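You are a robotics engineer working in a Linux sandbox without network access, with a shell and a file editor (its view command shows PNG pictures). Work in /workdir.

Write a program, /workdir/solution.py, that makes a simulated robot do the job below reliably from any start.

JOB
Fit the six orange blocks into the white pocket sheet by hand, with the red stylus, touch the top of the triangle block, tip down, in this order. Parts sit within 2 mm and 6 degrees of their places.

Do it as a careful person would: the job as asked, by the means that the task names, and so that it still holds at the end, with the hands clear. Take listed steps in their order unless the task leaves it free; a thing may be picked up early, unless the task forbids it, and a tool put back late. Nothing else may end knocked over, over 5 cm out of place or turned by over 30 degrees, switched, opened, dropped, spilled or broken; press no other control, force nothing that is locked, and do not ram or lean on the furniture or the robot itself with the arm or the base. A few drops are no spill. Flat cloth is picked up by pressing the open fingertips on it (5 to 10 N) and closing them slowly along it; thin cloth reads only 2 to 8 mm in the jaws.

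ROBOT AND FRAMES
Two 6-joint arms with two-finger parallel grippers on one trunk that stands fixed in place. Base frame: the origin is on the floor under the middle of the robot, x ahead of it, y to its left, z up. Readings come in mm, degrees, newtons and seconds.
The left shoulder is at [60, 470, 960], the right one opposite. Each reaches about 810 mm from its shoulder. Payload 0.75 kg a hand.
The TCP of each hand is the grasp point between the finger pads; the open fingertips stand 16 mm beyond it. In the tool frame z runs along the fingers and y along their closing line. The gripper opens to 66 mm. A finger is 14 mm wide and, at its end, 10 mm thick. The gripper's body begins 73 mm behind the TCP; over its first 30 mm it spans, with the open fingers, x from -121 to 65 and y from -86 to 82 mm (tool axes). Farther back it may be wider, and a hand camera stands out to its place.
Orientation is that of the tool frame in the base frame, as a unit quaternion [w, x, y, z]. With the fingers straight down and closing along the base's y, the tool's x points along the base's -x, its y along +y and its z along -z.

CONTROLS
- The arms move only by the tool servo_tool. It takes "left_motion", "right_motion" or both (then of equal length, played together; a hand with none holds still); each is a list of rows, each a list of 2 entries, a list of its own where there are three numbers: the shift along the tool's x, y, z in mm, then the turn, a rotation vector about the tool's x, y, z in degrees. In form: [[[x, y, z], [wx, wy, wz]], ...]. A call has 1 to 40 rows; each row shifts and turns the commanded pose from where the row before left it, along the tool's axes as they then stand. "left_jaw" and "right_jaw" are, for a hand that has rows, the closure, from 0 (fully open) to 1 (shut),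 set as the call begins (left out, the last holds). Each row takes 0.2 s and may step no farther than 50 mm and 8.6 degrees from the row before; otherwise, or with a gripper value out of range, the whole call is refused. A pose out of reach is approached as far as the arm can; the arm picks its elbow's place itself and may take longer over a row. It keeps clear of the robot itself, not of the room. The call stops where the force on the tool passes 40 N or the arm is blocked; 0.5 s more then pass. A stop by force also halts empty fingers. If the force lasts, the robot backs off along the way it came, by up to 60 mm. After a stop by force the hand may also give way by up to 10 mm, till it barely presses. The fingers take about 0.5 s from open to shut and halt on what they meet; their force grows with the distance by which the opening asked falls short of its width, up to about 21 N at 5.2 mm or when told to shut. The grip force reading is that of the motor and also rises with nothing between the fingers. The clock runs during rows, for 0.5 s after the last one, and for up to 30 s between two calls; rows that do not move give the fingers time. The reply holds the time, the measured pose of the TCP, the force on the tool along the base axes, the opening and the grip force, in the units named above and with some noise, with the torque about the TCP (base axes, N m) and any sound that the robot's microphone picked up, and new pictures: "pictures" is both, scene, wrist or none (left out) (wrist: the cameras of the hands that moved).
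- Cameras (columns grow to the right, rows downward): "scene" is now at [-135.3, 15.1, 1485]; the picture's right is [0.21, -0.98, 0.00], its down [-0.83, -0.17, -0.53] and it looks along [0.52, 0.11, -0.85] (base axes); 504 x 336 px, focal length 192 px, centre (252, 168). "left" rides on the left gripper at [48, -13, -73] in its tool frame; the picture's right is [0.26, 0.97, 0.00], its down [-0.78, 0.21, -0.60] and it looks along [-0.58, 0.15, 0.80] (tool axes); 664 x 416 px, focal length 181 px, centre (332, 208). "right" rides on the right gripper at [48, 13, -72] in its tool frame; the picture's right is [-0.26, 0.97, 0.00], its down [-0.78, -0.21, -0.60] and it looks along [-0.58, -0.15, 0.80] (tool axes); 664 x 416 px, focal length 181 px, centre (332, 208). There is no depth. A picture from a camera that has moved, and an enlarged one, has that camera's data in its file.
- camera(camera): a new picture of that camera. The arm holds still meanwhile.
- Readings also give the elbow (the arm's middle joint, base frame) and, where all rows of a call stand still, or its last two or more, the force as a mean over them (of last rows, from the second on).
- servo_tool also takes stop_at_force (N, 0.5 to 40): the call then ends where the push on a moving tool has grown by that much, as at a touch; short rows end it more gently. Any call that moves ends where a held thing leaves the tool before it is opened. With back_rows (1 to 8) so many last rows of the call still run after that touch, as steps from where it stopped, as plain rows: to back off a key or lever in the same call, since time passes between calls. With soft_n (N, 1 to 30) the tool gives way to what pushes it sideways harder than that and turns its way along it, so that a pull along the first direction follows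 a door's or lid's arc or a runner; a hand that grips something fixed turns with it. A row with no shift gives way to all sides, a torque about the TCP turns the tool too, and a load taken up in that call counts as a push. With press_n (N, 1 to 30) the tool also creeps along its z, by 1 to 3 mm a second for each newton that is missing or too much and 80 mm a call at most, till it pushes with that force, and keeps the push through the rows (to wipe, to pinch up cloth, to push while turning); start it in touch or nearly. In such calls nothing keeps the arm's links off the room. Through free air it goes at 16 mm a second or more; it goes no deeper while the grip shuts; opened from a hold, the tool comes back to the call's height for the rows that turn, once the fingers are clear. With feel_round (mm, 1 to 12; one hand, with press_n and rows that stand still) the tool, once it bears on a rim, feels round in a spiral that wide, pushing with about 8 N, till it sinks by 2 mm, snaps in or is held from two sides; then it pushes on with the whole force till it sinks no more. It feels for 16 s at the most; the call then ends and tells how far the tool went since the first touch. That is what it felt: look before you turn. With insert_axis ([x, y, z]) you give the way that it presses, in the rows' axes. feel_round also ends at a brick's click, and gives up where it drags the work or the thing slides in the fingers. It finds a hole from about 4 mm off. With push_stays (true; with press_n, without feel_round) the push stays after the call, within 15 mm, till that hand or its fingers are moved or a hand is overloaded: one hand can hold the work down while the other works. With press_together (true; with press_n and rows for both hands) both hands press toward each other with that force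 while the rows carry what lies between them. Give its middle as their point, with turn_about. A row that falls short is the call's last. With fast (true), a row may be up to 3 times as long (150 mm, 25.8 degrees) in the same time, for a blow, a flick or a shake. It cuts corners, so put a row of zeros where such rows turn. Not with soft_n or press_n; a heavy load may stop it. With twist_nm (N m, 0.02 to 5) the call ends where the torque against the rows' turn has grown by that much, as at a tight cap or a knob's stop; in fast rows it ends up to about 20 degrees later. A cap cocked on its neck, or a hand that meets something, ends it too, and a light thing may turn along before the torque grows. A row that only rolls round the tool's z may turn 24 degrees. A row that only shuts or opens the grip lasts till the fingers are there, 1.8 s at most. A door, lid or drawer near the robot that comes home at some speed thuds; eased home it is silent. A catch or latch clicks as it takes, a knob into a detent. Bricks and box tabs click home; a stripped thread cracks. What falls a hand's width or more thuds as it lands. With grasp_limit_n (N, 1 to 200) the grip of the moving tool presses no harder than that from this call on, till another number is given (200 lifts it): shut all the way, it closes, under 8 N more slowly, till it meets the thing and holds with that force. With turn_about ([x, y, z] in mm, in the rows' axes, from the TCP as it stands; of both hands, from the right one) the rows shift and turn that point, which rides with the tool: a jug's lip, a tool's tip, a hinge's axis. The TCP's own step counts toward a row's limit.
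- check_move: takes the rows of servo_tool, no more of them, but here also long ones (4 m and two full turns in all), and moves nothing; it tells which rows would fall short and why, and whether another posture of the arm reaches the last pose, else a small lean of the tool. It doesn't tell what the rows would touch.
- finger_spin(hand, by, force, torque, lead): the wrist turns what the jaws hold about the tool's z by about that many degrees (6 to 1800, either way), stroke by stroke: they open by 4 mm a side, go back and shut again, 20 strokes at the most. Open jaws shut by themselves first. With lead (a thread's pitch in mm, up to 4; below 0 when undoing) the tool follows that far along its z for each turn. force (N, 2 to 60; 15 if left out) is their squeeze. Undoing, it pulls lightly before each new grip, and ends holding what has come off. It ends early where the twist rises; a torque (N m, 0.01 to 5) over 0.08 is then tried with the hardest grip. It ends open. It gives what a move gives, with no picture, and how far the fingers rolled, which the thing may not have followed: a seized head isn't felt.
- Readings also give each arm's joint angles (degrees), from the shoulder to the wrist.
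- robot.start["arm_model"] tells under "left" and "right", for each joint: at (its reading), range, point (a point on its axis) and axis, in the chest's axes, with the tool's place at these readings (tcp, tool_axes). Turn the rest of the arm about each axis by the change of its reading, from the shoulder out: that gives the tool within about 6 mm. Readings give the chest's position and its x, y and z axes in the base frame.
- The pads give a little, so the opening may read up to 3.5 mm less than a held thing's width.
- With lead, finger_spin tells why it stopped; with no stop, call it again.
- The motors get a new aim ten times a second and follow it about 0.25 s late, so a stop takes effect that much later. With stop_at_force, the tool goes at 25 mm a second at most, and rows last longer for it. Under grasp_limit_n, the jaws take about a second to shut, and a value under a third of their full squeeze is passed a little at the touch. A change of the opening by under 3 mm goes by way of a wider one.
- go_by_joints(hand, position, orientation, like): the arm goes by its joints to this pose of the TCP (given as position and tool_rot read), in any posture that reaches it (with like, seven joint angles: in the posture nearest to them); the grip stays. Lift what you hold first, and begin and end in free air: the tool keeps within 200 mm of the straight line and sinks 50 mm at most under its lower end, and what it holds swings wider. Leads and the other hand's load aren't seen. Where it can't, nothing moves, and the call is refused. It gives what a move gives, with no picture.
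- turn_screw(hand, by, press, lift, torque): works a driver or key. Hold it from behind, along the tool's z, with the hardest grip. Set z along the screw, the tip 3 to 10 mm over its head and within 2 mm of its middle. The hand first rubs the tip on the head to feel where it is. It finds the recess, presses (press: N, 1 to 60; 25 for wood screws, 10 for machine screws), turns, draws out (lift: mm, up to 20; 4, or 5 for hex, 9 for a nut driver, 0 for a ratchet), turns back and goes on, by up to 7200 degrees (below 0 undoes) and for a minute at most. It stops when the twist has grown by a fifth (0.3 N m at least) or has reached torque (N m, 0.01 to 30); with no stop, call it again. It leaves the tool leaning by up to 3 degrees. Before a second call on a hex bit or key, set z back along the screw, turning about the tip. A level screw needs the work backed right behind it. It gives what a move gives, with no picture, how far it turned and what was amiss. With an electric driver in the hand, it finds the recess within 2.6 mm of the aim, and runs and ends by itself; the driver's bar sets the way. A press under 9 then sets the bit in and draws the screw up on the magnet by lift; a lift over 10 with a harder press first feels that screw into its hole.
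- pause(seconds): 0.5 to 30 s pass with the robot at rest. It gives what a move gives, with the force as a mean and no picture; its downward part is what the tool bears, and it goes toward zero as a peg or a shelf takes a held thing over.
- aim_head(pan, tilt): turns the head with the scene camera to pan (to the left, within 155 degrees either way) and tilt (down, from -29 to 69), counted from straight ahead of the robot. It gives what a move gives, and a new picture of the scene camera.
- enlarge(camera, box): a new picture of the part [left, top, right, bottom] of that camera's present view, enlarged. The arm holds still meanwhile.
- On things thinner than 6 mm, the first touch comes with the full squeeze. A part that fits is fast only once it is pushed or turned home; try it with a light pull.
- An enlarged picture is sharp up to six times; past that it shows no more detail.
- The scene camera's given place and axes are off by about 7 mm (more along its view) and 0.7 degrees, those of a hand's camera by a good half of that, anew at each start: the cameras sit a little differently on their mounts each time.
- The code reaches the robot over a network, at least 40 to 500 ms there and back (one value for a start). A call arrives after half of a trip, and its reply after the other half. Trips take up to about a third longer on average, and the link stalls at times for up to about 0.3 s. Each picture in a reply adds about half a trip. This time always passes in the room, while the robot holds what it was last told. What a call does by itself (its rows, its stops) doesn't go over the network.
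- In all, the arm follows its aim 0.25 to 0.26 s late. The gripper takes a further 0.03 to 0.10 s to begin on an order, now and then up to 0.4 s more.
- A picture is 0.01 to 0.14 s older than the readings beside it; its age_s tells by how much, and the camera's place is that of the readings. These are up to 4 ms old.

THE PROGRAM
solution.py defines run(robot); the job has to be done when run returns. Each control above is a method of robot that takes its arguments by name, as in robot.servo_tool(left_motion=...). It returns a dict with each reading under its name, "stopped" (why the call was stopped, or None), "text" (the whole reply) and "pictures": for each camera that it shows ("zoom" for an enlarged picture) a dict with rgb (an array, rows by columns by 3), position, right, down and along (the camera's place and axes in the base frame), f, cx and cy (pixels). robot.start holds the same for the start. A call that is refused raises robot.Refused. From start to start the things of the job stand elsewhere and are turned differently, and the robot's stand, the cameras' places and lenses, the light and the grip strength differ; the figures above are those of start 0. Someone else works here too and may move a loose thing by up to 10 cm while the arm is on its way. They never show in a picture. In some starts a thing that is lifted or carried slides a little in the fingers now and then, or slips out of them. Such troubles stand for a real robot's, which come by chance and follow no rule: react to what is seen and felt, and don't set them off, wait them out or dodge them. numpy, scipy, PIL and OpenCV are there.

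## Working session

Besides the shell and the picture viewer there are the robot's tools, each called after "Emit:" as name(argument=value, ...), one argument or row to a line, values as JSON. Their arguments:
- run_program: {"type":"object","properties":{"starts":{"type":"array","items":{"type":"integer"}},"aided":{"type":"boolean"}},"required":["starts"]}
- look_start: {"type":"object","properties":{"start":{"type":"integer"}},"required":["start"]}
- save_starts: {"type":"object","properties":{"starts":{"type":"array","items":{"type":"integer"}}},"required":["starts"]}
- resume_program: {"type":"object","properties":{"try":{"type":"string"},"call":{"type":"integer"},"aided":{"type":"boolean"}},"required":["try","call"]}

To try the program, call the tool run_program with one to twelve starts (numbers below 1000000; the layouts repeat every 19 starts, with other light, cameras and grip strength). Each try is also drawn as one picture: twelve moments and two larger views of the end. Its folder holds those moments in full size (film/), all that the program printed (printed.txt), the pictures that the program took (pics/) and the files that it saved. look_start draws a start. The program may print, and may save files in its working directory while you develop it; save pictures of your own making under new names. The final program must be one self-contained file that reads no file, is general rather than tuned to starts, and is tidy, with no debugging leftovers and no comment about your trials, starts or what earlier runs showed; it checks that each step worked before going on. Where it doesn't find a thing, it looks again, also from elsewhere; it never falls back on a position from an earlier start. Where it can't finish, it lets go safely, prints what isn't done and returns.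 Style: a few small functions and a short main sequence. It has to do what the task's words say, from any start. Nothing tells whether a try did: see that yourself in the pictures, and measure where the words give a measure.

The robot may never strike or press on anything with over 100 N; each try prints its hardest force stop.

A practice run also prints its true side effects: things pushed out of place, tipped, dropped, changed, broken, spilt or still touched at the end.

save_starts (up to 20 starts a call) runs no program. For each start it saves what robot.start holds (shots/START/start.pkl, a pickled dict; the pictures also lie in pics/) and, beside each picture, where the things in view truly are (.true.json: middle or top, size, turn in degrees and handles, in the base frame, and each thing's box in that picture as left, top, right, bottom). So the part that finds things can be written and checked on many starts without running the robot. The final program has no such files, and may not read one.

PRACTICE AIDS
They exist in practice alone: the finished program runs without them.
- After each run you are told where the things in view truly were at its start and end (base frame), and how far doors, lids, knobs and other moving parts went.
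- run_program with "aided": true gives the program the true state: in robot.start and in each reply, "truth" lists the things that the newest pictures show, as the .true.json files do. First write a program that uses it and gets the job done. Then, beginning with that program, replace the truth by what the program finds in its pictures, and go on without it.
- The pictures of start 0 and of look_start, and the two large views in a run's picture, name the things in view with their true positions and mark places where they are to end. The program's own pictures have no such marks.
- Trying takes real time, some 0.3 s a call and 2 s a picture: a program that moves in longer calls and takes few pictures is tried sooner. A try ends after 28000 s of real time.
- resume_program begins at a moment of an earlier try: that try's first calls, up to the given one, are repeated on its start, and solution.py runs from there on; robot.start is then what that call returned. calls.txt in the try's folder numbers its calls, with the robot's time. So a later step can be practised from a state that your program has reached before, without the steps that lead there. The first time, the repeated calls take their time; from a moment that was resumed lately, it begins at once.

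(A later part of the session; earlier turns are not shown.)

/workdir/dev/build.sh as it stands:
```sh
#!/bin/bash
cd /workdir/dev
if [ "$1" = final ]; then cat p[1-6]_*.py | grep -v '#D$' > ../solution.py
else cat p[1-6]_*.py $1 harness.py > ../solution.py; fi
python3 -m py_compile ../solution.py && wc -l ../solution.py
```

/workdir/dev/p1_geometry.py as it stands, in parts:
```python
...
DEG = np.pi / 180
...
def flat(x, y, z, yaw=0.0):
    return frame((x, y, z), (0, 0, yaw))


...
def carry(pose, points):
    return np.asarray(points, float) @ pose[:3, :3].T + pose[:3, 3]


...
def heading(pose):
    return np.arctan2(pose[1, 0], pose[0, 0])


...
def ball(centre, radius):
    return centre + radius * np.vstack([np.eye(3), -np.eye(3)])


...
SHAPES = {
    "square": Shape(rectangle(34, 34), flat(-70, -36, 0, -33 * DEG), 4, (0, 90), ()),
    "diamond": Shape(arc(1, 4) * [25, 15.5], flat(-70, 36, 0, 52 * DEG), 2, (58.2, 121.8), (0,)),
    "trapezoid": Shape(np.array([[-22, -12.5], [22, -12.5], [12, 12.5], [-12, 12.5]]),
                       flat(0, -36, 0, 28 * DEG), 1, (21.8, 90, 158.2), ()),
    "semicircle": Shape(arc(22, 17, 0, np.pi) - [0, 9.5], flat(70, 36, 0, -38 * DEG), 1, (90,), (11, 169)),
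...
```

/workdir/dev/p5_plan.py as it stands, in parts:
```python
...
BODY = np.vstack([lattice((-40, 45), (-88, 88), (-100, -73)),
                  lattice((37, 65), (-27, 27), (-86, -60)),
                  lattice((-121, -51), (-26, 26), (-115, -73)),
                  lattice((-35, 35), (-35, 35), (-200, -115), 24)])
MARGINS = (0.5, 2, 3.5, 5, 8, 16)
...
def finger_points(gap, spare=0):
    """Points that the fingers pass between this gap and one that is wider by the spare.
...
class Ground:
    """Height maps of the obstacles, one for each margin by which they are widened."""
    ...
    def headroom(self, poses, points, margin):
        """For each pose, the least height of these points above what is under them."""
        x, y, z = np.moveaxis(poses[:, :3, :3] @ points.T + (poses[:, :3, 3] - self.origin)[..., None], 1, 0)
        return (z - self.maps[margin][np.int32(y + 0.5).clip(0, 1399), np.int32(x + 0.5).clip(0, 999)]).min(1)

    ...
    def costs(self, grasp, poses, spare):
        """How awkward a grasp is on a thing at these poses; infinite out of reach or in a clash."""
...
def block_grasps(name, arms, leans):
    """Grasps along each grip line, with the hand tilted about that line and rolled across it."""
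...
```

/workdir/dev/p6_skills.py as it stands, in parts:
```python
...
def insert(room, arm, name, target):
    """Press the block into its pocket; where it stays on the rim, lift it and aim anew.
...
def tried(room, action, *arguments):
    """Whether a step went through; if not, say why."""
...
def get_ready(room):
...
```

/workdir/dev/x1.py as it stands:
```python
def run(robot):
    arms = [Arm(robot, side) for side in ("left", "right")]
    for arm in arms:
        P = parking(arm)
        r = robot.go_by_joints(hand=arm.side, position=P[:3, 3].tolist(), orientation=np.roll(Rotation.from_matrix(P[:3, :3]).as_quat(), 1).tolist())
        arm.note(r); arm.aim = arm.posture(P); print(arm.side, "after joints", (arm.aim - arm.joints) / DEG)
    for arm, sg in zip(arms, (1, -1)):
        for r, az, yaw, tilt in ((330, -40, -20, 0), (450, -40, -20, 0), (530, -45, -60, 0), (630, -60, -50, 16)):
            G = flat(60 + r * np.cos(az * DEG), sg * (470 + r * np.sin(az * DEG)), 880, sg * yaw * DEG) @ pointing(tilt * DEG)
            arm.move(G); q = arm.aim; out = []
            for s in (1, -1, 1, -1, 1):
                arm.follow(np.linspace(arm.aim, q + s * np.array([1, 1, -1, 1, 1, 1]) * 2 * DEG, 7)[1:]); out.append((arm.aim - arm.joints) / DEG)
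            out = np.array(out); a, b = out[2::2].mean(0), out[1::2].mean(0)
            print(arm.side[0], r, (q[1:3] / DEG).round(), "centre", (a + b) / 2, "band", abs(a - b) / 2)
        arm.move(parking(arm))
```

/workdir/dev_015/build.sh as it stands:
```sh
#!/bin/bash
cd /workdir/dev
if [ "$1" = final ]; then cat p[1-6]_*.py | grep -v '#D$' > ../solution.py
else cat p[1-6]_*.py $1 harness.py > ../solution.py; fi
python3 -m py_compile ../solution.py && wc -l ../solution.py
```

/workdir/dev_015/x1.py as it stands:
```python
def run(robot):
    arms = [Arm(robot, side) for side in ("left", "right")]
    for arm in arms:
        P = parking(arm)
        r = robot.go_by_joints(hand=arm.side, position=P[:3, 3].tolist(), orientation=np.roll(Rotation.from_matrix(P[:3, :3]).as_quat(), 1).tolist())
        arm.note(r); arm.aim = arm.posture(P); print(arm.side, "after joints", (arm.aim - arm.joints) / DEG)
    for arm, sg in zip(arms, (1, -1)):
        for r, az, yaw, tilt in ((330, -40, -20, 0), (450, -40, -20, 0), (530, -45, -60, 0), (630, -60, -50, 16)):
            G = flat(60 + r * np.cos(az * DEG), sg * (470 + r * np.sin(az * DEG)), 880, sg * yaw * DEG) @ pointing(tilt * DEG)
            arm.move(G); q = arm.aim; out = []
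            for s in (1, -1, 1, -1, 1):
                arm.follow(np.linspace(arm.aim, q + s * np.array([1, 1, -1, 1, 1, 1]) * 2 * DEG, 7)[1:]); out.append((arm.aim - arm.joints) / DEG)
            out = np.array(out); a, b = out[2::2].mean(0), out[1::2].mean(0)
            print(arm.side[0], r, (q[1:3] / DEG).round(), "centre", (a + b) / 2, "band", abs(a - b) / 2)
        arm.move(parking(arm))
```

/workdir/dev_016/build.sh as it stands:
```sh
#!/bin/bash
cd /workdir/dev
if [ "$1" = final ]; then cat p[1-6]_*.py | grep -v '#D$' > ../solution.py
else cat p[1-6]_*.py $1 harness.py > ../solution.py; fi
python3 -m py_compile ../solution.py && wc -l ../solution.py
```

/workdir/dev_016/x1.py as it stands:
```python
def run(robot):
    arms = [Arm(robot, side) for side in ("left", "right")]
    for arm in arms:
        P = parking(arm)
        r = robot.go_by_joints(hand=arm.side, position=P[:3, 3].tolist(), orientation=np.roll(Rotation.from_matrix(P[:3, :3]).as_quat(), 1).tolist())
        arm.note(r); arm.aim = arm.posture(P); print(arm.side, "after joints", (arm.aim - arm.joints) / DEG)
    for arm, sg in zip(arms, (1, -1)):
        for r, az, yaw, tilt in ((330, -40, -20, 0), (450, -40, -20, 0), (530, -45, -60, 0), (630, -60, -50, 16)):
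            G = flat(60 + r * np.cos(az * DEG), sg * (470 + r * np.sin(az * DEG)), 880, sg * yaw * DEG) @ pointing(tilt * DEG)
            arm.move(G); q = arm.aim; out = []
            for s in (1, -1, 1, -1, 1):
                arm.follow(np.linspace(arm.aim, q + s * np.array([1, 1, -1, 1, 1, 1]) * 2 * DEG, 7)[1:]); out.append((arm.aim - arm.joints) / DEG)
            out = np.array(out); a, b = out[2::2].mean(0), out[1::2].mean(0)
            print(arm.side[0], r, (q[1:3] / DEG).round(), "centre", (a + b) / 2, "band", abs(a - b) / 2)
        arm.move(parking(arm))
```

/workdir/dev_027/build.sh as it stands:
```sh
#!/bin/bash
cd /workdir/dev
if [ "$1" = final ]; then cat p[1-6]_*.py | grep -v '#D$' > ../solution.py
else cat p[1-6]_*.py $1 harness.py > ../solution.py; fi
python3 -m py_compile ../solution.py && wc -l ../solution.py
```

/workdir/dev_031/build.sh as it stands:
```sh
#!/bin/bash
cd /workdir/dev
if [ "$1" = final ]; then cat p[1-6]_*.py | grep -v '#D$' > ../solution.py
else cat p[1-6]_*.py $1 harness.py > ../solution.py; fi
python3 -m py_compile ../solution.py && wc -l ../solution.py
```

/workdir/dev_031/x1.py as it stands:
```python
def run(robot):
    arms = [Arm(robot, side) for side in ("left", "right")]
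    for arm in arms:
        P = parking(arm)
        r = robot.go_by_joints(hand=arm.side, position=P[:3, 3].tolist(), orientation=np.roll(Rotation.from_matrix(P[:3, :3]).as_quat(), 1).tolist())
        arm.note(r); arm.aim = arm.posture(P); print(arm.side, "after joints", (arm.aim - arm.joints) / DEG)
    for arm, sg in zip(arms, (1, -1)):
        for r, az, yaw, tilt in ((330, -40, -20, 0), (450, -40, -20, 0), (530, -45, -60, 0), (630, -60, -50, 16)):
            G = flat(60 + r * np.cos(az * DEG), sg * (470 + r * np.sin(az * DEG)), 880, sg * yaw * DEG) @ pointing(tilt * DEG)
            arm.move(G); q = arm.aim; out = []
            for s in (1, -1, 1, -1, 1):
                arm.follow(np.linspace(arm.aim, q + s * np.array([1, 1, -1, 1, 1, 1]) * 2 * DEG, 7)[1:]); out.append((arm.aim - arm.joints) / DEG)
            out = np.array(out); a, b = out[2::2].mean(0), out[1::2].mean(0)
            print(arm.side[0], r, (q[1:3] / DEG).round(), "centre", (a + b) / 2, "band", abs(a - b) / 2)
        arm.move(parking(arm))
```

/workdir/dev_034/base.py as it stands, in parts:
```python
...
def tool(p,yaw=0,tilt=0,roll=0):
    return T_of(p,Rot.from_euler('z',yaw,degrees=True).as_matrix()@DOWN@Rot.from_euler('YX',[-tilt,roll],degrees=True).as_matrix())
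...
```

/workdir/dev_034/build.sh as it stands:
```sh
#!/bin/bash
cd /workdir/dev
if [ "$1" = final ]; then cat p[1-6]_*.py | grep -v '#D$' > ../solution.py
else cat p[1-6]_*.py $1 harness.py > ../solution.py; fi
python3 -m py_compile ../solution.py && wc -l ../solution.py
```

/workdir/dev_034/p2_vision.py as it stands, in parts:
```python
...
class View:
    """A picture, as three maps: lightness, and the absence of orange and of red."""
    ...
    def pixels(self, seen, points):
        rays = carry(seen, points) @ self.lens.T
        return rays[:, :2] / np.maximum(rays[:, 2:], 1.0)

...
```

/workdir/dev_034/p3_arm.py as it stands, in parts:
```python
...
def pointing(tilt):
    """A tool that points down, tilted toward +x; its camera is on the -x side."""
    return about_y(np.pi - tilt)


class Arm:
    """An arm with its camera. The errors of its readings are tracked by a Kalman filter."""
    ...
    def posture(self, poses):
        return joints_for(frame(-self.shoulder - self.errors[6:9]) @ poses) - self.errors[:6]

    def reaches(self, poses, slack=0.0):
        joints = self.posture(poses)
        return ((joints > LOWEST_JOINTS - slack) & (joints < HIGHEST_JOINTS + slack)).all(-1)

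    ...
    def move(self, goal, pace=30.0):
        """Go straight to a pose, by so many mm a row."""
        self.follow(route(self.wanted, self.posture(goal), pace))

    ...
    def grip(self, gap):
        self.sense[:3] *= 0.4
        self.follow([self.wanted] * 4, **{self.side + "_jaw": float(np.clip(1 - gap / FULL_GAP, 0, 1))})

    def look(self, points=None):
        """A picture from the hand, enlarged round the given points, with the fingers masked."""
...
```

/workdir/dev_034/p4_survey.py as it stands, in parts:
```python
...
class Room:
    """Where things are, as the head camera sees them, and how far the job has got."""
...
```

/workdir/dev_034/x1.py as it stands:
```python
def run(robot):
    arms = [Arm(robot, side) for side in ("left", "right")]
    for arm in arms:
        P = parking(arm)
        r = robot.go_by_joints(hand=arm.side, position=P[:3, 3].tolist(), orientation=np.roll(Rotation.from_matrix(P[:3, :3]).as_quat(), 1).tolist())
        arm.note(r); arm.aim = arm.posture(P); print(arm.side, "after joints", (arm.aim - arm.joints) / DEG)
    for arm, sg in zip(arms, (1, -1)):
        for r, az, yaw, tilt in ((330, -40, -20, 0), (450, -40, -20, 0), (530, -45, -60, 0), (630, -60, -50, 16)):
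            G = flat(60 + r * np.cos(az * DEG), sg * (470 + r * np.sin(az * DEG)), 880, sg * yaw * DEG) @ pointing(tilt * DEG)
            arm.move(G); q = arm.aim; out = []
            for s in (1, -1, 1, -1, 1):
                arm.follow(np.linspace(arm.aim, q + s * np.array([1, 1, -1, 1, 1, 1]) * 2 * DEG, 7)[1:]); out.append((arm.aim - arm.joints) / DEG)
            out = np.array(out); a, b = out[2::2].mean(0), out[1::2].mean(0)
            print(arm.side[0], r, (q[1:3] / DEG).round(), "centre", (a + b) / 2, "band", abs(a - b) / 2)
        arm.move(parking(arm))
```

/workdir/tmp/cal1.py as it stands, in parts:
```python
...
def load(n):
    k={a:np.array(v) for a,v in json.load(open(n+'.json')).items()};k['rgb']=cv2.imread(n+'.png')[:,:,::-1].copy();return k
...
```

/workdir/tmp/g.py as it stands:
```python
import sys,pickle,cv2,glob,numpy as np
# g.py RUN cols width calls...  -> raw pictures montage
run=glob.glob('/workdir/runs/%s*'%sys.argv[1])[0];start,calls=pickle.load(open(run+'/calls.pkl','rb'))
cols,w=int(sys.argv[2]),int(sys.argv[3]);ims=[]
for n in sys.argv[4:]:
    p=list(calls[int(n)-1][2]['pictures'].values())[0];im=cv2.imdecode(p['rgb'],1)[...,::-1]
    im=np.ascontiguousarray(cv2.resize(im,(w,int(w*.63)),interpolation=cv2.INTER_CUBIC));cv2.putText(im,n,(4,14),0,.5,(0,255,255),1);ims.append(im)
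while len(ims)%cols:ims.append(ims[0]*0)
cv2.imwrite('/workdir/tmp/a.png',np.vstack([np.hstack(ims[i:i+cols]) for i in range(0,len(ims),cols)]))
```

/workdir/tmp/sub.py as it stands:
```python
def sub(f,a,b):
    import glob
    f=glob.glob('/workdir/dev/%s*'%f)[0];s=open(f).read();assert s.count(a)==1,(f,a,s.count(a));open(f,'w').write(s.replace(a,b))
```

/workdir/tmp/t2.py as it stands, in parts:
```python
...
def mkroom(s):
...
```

View /workdir/runs/035_start47/film.png

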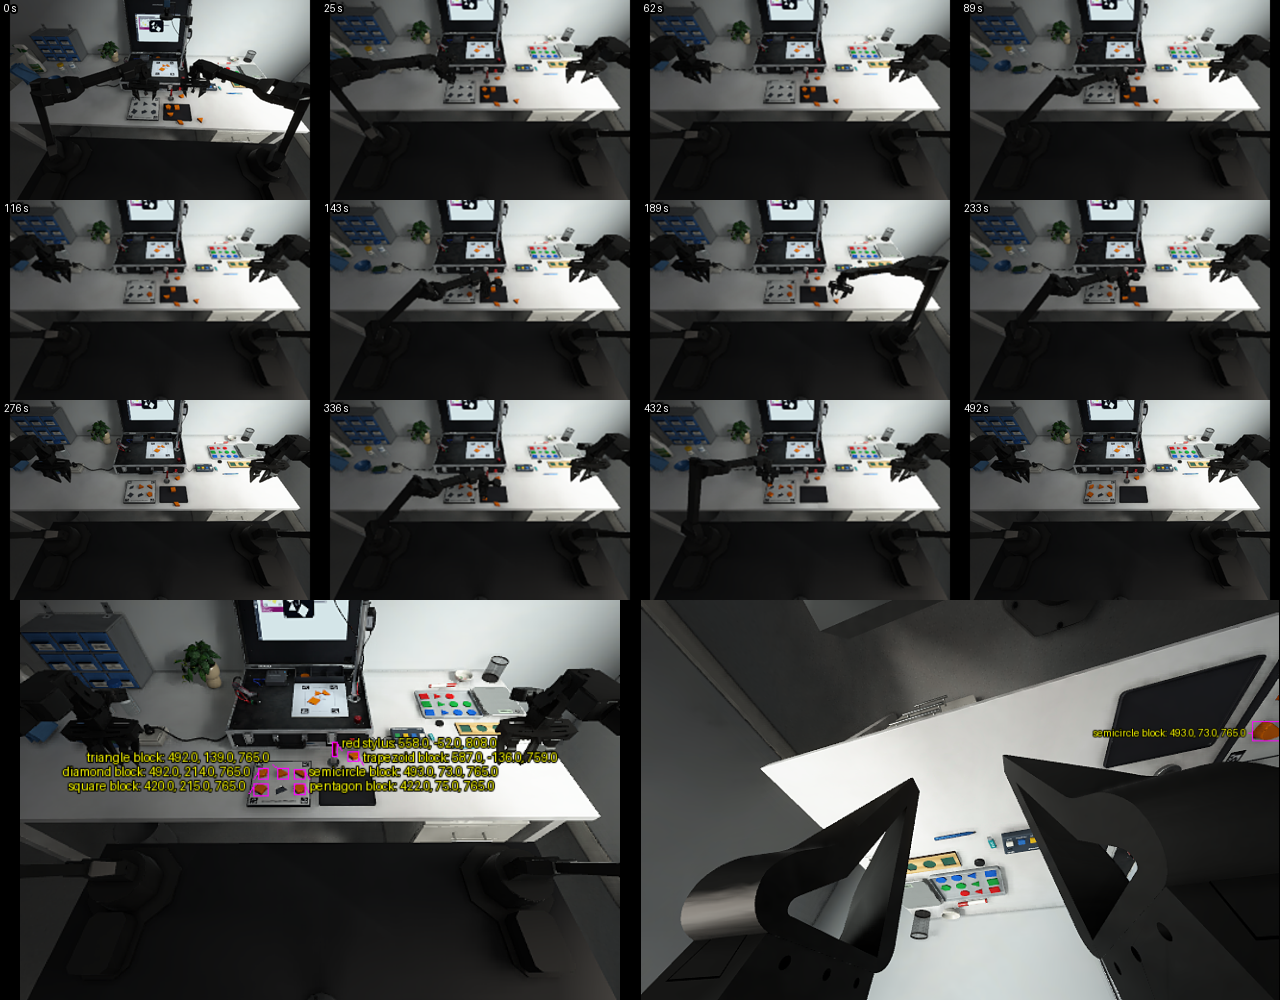

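```bash
cd /workdir; for d in runs/0[2-3]*_start9 runs/0[2-3]*_start28 runs/0[2-3]*_start47; do [ -f $d/log.txt ] && { echo $d; grep -A14 "PLAN trapezoid right" $d/log.txt | grep -E "PLAN|gripped|held|TROUBLE" | cut -c1-130; }; done; cat tmp/x1.py; grep -H "TROUBLE" runs/02[89]*/log.txt runs/03[14]*/log.txt | cut -d/ -f2- | sed 's/log.txt//' | cut -c1-100
```

```text
runs/029_start28
[322] PLAN trapezoid right cost 21.6 tilt 27 [376.86 106.7  763.9 ] relay
[333]   gripped gap 40.5 of 40.9 [0.28 1.97 2.16]
[334]   held trapezoid 0.93 gap 40.5 [ 1.48 -1.63  1.04  0.03 -0.03 -0.04]
[339]   held trapezoid 1.00 gap 40.5 [-0.01 -0.1  -0.18 -0.01 -0.06 -0.08]
runs/034_start47
[354] PLAN trapezoid right cost 18.0 tilt 40 [384.17 111.91 751.2 ] relay
[363]   gripped gap 39.7 of 40.9 [0.76 0.15 0.93]
[364]   held trapezoid 0.98 gap 39.7 [-0.55 -1.31  1.24 -0.03 -0.02 -0.5 ]
[369]   held trapezoid 0.98 gap 39.7 [ 0.15  0.2  -0.05  0.02 -0.05  0.06]
runs/035_start47
[259] PLAN trapezoid right cost 27.5 tilt 27 [382.85 108.72 751.97] relay
[269]   gripped gap 31.9 of 40.9 [0.97 0.87 3.41]
[269] TROUBLE the fingers did not close as planned
import glob,re,collections
cnt=collections.Counter()
for d in sorted(glob.glob('/workdir/runs/0[1-3]*')):
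    if not glob.glob(d+'/log.txt') or re.search('runs/0(18|19|20|23|24|25)',d):continue
    plan=grip=held=''
    for l in open(d+'/log.txt'):
        if 'PLAN' in l:plan=l.strip();cnt[l.split()[2]]+=1;grip=held=''
        if 'gripped' in l:grip=l.strip()
        if ' held ' in l and 'thing' not in l:held+='\n        '+l.strip()
        if 'TROUBLE' in l and('left the tool' in l or 'did not close' in l or 'not in the fingers' in l):print(d[14:],l.strip()[:70],'\n    ',plan,'\n    ',grip,held)
print(cnt)
028_start19/:[148] TROUBLE the trapezoid block is not where it was seen
028_start25/:[64] TROUBLE the pentagon block is not where it was seen
029_start27/:[272] TROUBLE the trapezoid block does not go into its pocket
029_start27/:[333] TROUBLE the trapezoid block does not go into its pocket
029_start27/:[399] TROUBLE the trapezoid block does not go into its pocket
029_start28/:[96] TROUBLE the triangle block is not where it was seen
029_start28/:[114] TROUBLE the fingers landed on something
029_start28/:[277] TROUBLE the fingers landed on something
029_start29/:[176] TROUBLE the diamond block is not where it was seen
029_start29/:[242] TROUBLE the fingers landed on something
029_start29/:[285] TROUBLE the fingers landed on something
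029_start30/:[69] TROUBLE the fingers landed on something
029_start30/:[118] TROUBLE the fingers landed on something
029_start30/:[299] TROUBLE the fingers landed on something
029_start30/:[315] TROUBLE the fingers landed on something
029_start31/:[89] TROUBLE the fingers landed on something
029_start31/:[135] TROUBLE the fingers landed on something
029_start31/:[211] TROUBLE the fingers landed on something
029_start32/:[71] TROUBLE the fingers landed on something
029_start32/:[83] TROUBLE the square block is not where it was seen
029_start32/:[317] TROUBLE the fingers landed on something
029_start32/:[345] TROUBLE the left arm fell short: stopped in row 4 (left hand): the held thing lef
029_start33/:[47] TROUBLE the fingers landed on something
029_start33/:[59] TROUBLE the pentagon block is not where it was seen
029_start33/:[112] TROUBLE the semicircle block is not where it was seen
029_start33/:[138] TROUBLE the right arm fell short: stopped in row 8 (right hand): the held thing l
029_start33/:[268] TROUBLE the semicircle block is not where it was seen
029_start34/:[37] TROUBLE the semicircle block is not where it was seen
029_start34/:[161] TROUBLE the fingers landed on something
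029_start34/:[231] TROUBLE the fingers landed on something
029_start34/:[326] TROUBLE the fingers landed on something
029_start34/:[345] TROUBLE the fingers landed on something
029_start35/:[43] TROUBLE the fingers landed on something
029_start35/:[166] TROUBLE the fingers landed on something
029_start36/:[125] TROUBLE the fingers landed on something
029_start36/:[168] TROUBLE the fingers landed on something
029_start36/:[185] TROUBLE the fingers landed on something
029_start36/:[256] TROUBLE the fingers landed on something
029_start37/:[94] TROUBLE the fingers landed on something
029_start37/:[198] TROUBLE the trapezoid block is not where it was seen
031_start38/:[133] TROUBLE the fingers landed on something
031_start39/:[174] TROUBLE the left arm fell short: stopped in row 8 (left hand): the held thing lef
031_start40/:[207] TROUBLE the left arm fell short: stopped in row 14 (left hand): the held thing le
031_start43/:[182] TROUBLE the fingers did not close as planned
031_start44/:[107] TROUBLE the left arm does not reach there
031_start45/:[159] TROUBLE the square block is not where it was seen
034_start46/:[70] TROUBLE the semicircle block is not where it was seen
034_start47/:[71] TROUBLE the semicircle block is not where it was seen
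034_start47/:[203] TROUBLE the sheet is not where it was seen
034_start47/:[257] TROUBLE the diamond is not in the fingers
034_start47/:[312] TROUBLE the sheet is not where it was seen
034_start48/:[169] TROUBLE the left arm fell short: stopped in row 1 (left hand): the held thing lef
034_start51/:[37] TROUBLE the pentagon block is not where it was seen
034_start51/:[166] TROUBLE the right arm fell short: stopped in row 7 (right hand): the held thing l
034_start55/:[171] TROUBLE the left arm fell short: stopped in row 7 (left hand): the held thing lef
```

```bash
cd /workdir/tmp; python3 g.py 035_start47 2 664 258 263 265 277
```

```text
(no output)
```

View /workdir/tmp/a.png

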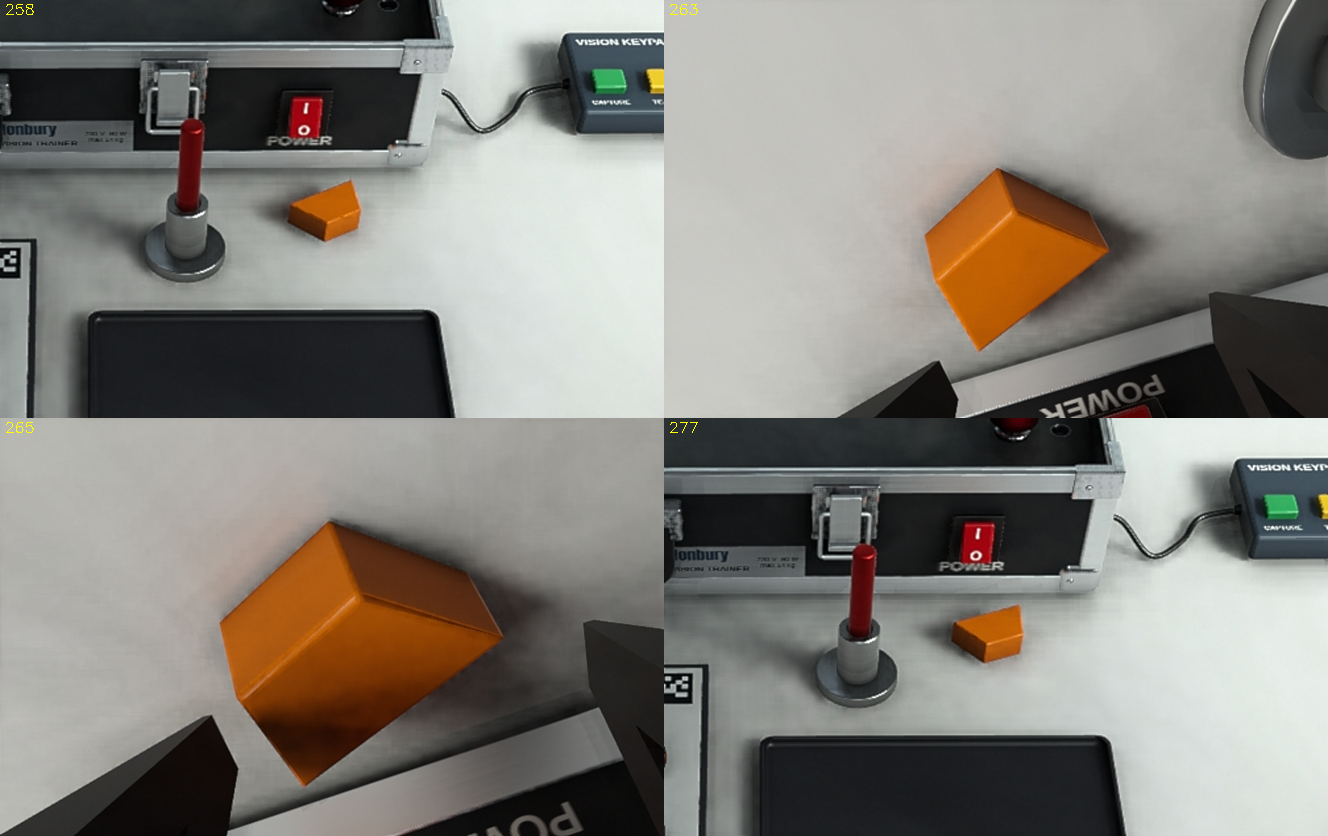

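```bash
cd /workdir/tmp; python3 - <<'E'
from sub import sub
sub('p5','''            headrooms = np.array([self.headroom(tools, fingers, margin) for margin in MARGINS[:4]])
            tight = 0.6 * (2.5 - headrooms).clip(0, 2.5).sum(0)
''','''            clashes = np.array([self.headroom(tools, fingers, margin) < 0.7 for margin in MARGINS[:4]])
''')
sub('p5','''            blocked = (headrooms[0] < 0.7) | (self.headroom(tools, BODY, 8) < 8)
            costs[fine] = np.where(blocked, np.inf, grasp.cost + awkward + tight)
''','''            blocked = clashes[0] | (self.headroom(tools, BODY, 8) < 8)
            costs[fine] = np.where(blocked, np.inf, grasp.cost + awkward + 1.5 * clashes.sum(0))
''')
E
../dev/build.sh; cat > k5.py <<'E'
from t2 import *
room=mkroom(9);name='trapezoid';room.loose={name:room.loose[name]};room.seated=set(SHAPES)-{name}
pose=room.loose[name];arm=room.arms[1]
print(pose[:3,3],heading(pose)/DEG,room.stand[:3,3])
g=Ground(room,name);st=room.stand;room.stand=None;g2=Ground(room,name)
for tilt in range(8,65,8):
  for k,gr in enumerate(block_grasps(name,[arm],[(tilt,0,0)])):
    t=(pose@gr.pose)[None];j=arm.posture(t)[0]/DEG
    if not arm.reaches(t,3*DEG)[0] or j[2]<15:continue
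    print(tilt,k,'dir %4.0f'%(np.arctan2(t[0,1,2],t[0,0,2])/DEG),j.round(),'fingers',[round(g.headroom(t,finger_points(gr.width,7),m)[0]) for m in(.5,3.5)],'body',[round(g.headroom(t,BODY,m)[0]) for m in(.5,3.5,8)],'no stand',[round(g2.headroom(t,BODY,m)[0]) for m in(.5,3.5,8)])
E
python3 k5.py; ls ../runs/005*/pics | head -50
```

```text
1487 ../solution.py
[ 584. -141.  750.] 119.0 [558. -52. 758.]
8 0 dir   51 [ 31.  78.  22.   3.  73. -21.] fingers [-86, -86] body [-21, -21, -23] no stand [-21, -21, -23]
8 5 dir    7 [34. 79. 20. -4. 74. 27.] fingers [9, -27] body [-12, -12, -14] no stand [-12, -12, -14]
16 0 dir   51 [ 30.  69.  41.   7.  55. -24.] fingers [-86, -86] body [6, 2, -17] no stand [6, 2, -17]
16 5 dir    7 [35. 70. 39. -9. 57. 32.] fingers [9, 9] body [-11, -11, -14] no stand [5, 5, 1]
24 0 dir   51 [ 29.  64.  53.  13.  41. -30.] fingers [-86, -86] body [9, 5, 5] no stand [9, 5, 5]
24 5 dir    7 [ 36.  65.  52. -17.  44.  39.] fingers [9, 9] body [-8, -8, -13] no stand [25, 25, 25]
32 0 dir   51 [ 28.  60.  63.  25.  29. -42.] fingers [-86, -86] body [14, 14, 8] no stand [14, 14, 8]
32 5 dir    7 [ 38.  62.  61. -30.  33.  52.] fingers [9, 9] body [-5, -5, -11] no stand [34, 34, 34]
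40 0 dir   51 [ 27.  59.  70.  50.  20. -67.] fingers [-86, -86] body [30, 30, 12] no stand [30, 30, 12]
40 5 dir    7 [ 39.  60.  68. -52.  26.  74.] fingers [9, 9] body [-1, -1, -8] no stand [26, 26, 21]
48 0 dir   51 [  26.   59.   76.   89.   19. -107.] fingers [-86, -86] body [17, 17, 8] no stand [17, 17, 8]
48 5 dir    7 [ 40.  60.  73. -81.  24. 104.] fingers [9, 9] body [13, 13, 8] no stand [13, 13, 8]
56 0 dir   51 [  25.   60.   80.  119.   25. -137.] fingers [-86, -86] body [3, 3, -6] no stand [3, 3, -6]
56 5 dir    7 [  42.   61.   77. -106.   29.  129.] fingers [9, 9] body [-1, -1, -6] no stand [-1, -1, -6]
64 5 dir    7 [  43.   63.   79. -121.   38.  144.] fingers [7, 7] body [-14, -19, -19] no stand [-14, -19, -19]ls: cannot access '../runs/005*/pics': No such file or directory
```

```bash
cd /workdir; cat > dev/t_body.py <<'E'

def run(robot):
    room = Room(robot, [Arm(robot, side) for side in ("left", "right")])
    get_ready(room)
    left, arm = room.arms
    out = []
    for gap in (48,):
        arm.grip(gap)
        for pos, tilt, yaw, spin in (((330, -200, 880), 0, 0, 0), ((330, -200, 880), 0, 0, 90), ((330, -200, 880), 0, 0, -90), ((400, -200, 900), 45, 0, 0),
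                                     ((400, -200, 900), 45, 0, 90), ((400, -200, 900), 45, 0, -90), ((400, -200, 900), 45, 0, -160), ((330, -60, 960), 70, 80, 0), ((330, -60, 960), 70, 80, -90), ((330, -60, 960), 70, 80, -45)):
            goal = flat(*pos, yaw * DEG) @ pointing(tilt * DEG) @ flat(0, 0, 0, spin * DEG)
            if not arm.reaches(goal):
                print("no", pos, tilt, yaw, spin); continue
            tried(room, arm.move, goal)
            view = room.look(ball(carry(arm.tool(), [0, 0, -80]), 130))
            out.append((len(_calls), view.pose, arm.tool(), arm.gap))
            if yaw:
                left.move(flat(330, 90, 980, -90 * DEG) @ pointing(110 * DEG)) if left.reaches(flat(330, 90, 980, -90 * DEG) @ pointing(110 * DEG)) and 0 else None
    _pk.dump(out, open("body.pkl", "wb"))
E
dev/build.sh t_body.py
```

```text
1506 ../solution.py
```

Emit:
run_program(
  starts=[0],
)

```text
start 0: the program ran to its end; ended at 158 s after 53 calls; force stops 0; side effects: none; picture: runs/036_start0/film.png
truly, at the start (base frame, mm): square block middle [512.0, -98.0, 759.0], turned -34.0 degrees; triangle block middle [382.0, -107.0, 763.0], turned -105.0 degrees; semicircle block middle [393.0, 22.0, 763.0], turned -85.0 degrees; pentagon block middle [463.0, 13.0, 763.0], turned -102.0 degrees; diamond block middle [384.0, -42.0, 763.0], turned -13.0 degrees; trapezoid block middle [466.0, -209.0, 759.0], turned 134.0 degrees; red stylus middle [547.0, 34.0, 808.0], turned -83.0 degrees; pocket sheet middle [455.0, 195.0, 756.0], turned -90.0 degrees; carrying handle middle [619.0, 165.0, 789.0], turned to -0.0 degrees (shut 0.0, open 90.0); stylus stand middle [547.0, 34.0, 772.0], turned -83.0 degrees; block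 tray middle [418.0, -46.0, 754.0], turned -97.0 degrees; left latch lever middle [621.0, 325.0, 822.0], turned to -0.0 degrees (shut 0.0, open 110.0); left latch loop middle [621.0, 325.0, 809.0], turned to 0.0 degrees (shut 0.0, open 170.0); right latch lever middle [621.0, 5.0, 822.0], turned to -0.0 degrees (shut 0.0, open 110.0); right latch loop middle [621.0, 5.0, 809.0], turned to 0.0 degrees (shut 0.0, open 170.0); power switch middle [623.0, -73.0, 805.0], turned to 12.0 degrees (shut -12.0, open 12.0)
truly, at the end (base frame, mm): square block middle [512.0, -98.0, 759.0], turned -34.0 degrees; triangle block middle [382.0, -107.0, 763.0], turned -105.0 degrees; semicircle block middle [393.0, 22.0, 763.0], turned -85.0 degrees; pentagon block middle [463.0, 13.0, 763.0], turned -102.0 degrees; diamond block middle [384.0, -42.0, 763.0], turned -13.0 degrees; trapezoid block middle [466.0, -209.0, 759.0], turned 134.0 degrees; red stylus middle [547.0, 34.0, 808.0], turned -83.0 degrees; block tray middle [418.0, -46.0, 754.0], turned -97.0 degrees; stylus stand middle [547.0, 34.0, 772.0], turned -83.0 degrees; right latch lever middle [621.0, 5.0, 822.0], turned to -0.0 degrees (shut 0.0, open 110.0); power switch middle [623.0, -73.0, 805.0], turned to 12.0 degrees (shut -12.0, open 12.0); right latch loop middle [621.0, 5.0, 809.0], turned to 0.0 degrees (shut 0.0, open 170.0); pocket sheet middle [455.0, 195.0, 756.0], turned -90.0 degrees; stop button rim middle [689.0, -96.0, 854.0], turned to -0.0 degrees (shut 0.0, open 50.0); emergency stop button middle [689.0, -96.0, 854.0], slid to -0.0 (shut 0.0, open 4.0); carrying handle middle [619.0, 165.0, 789.0], turned to -0.0 degrees (shut 0.0, open 90.0)
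truly, parts that move: carrying handle turns from 0 (shut) to 90 (open) degrees: -0 at the start, -0 to -0 on the way, -0 at the end; left latch lever turns from 0 (shut) to 110 (open) degrees: -0 at the start, -0 to -0 on the way, -0 at the end; left latch loop turns from 0 (shut) to 170 (open) degrees: 0 at the start, 0 to 0 on the way, 0 at the end; right latch lever turns from 0 (shut) to 110 (open) degrees: -0 at the start, -0 to -0 on the way, -0 at the end; right latch loop turns from 0 (shut) to 170 (open) degrees: 0 at the start, 0 to 0 on the way, 0 at the end; power switch turns from -12 (shut) to 12 (open) degrees: 12 at the start, 12 to 12 on the way, 12 at the end; stop button rim turns from 0 (shut) to 50 (open) degrees: -0 at the start, -0 to -0 on the way, -0 at the end; emergency stop button slides from 0 (shut) to 4 (open) mm: -0 at the start, -0 to -0 on the way, -0 at the end
no (330, -60, 960) 70 80 -45
real time 81 s, calls 53, pictures 21
```

```bash
cd /workdir/tmp; cat > k6.py <<'E'
import sys,pickle,itertools
sys.path.insert(0,'/workdir');from solution import *
start,calls=pickle.load(open('/workdir/runs/036_start0/calls.pkl','rb'));B=pickle.load(open('/workdir/runs/036_start0/body.pkl','rb'))
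boxes=eval(sys.argv[1]);ims=[]
for k in map(int,sys.argv[2:]):
    n,pose,tool,gap=B[k]
    p=dict(calls[n-1][2]['pictures']['zoom']);p['rgb']=cv2.imdecode(p['rgb'],1);v=View(p)
    im=np.ascontiguousarray((255*(p['rgb'][...,::-1]/255)**.5).astype(np.uint8));S=1.5;im=cv2.resize(im,None,fx=S,fy=S,interpolation=cv2.INTER_CUBIC)
    for b,col in zip(boxes,[(0,255,0),(0,255,255),(255,128,0),(255,0,255),(0,0,255)]):
        c=np.array(list(itertools.product(*b)),float);u=(v.pixels(inv(pose)@tool,c)+.5)*S
        for i,j in itertools.combinations(range(8),2):
            if (c[i]!=c[j]).sum()==1:cv2.line(im,tuple(np.int32(u[i])),tuple(np.int32(u[j])),col,1,cv2.LINE_AA)
    for s in(-1,1):cv2.circle(im,tuple(np.int32((v.pixels(inv(pose)@tool,[[3.5,s*gap/2,16]])[0]+.5)*S)),3,(0,0,255),-1)
    cv2.putText(im,str(k),(4,16),0,.6,(0,255,255),1);ims.append(im)
cv2.imwrite('a.png',np.vstack([np.hstack(ims[i:i+2]) for i in range(0,len(ims),2)]))
E
python3 k6.py "[((-40,45),(-88,88),(-100,-73))]" 0 1 3 4 7 8
```

```text
(no output)
```

View /workdir/tmp/a.png

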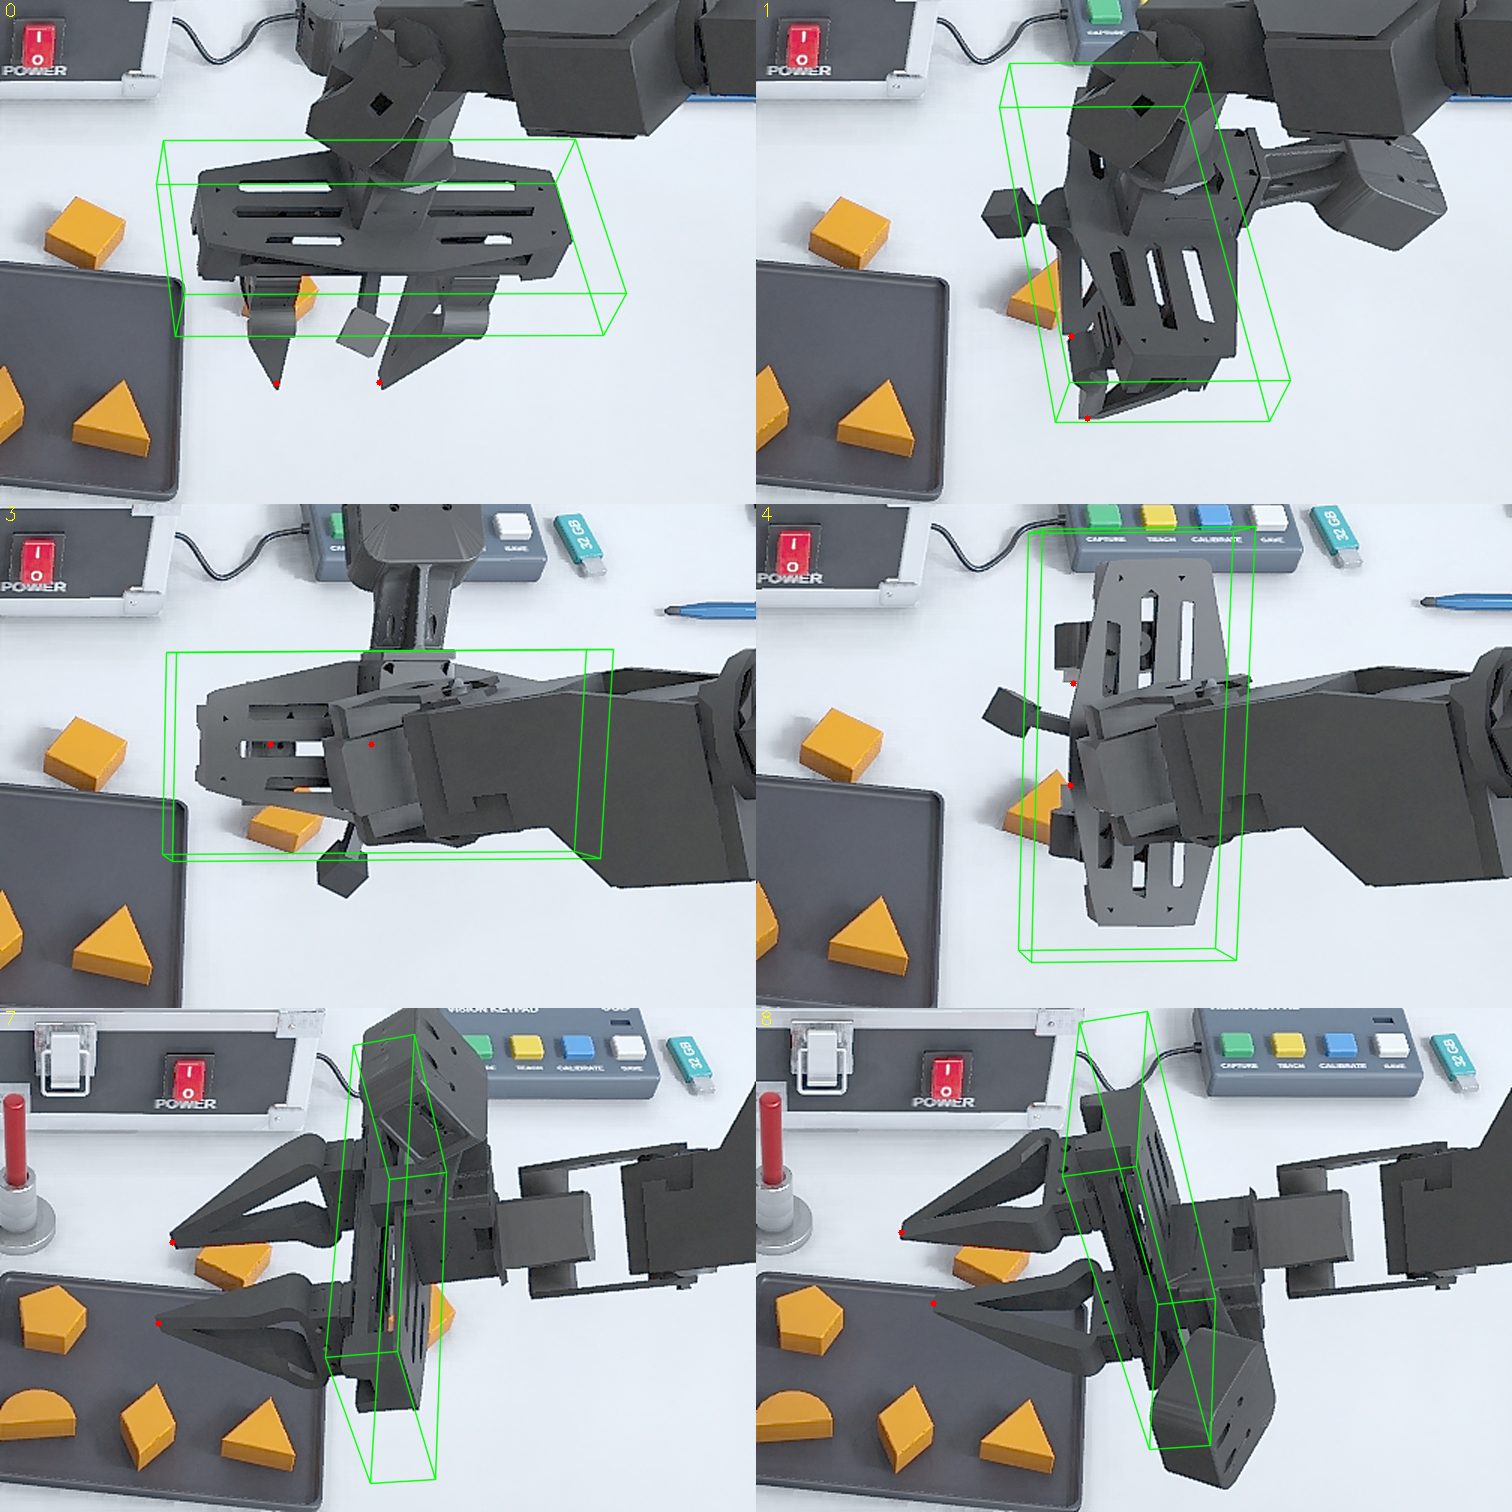

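```bash
cd /workdir/tmp; python3 k6.py "[((-25,25),(-84,84),(-102,-73)),((-36,36),(-45,45),(-102,-73)),((37,65),(-27,27),(-86,-60)),((-121,-51),(-26,26),(-115,-73))]" 1 2 4 5 7 8
```

```text
(no output)
```

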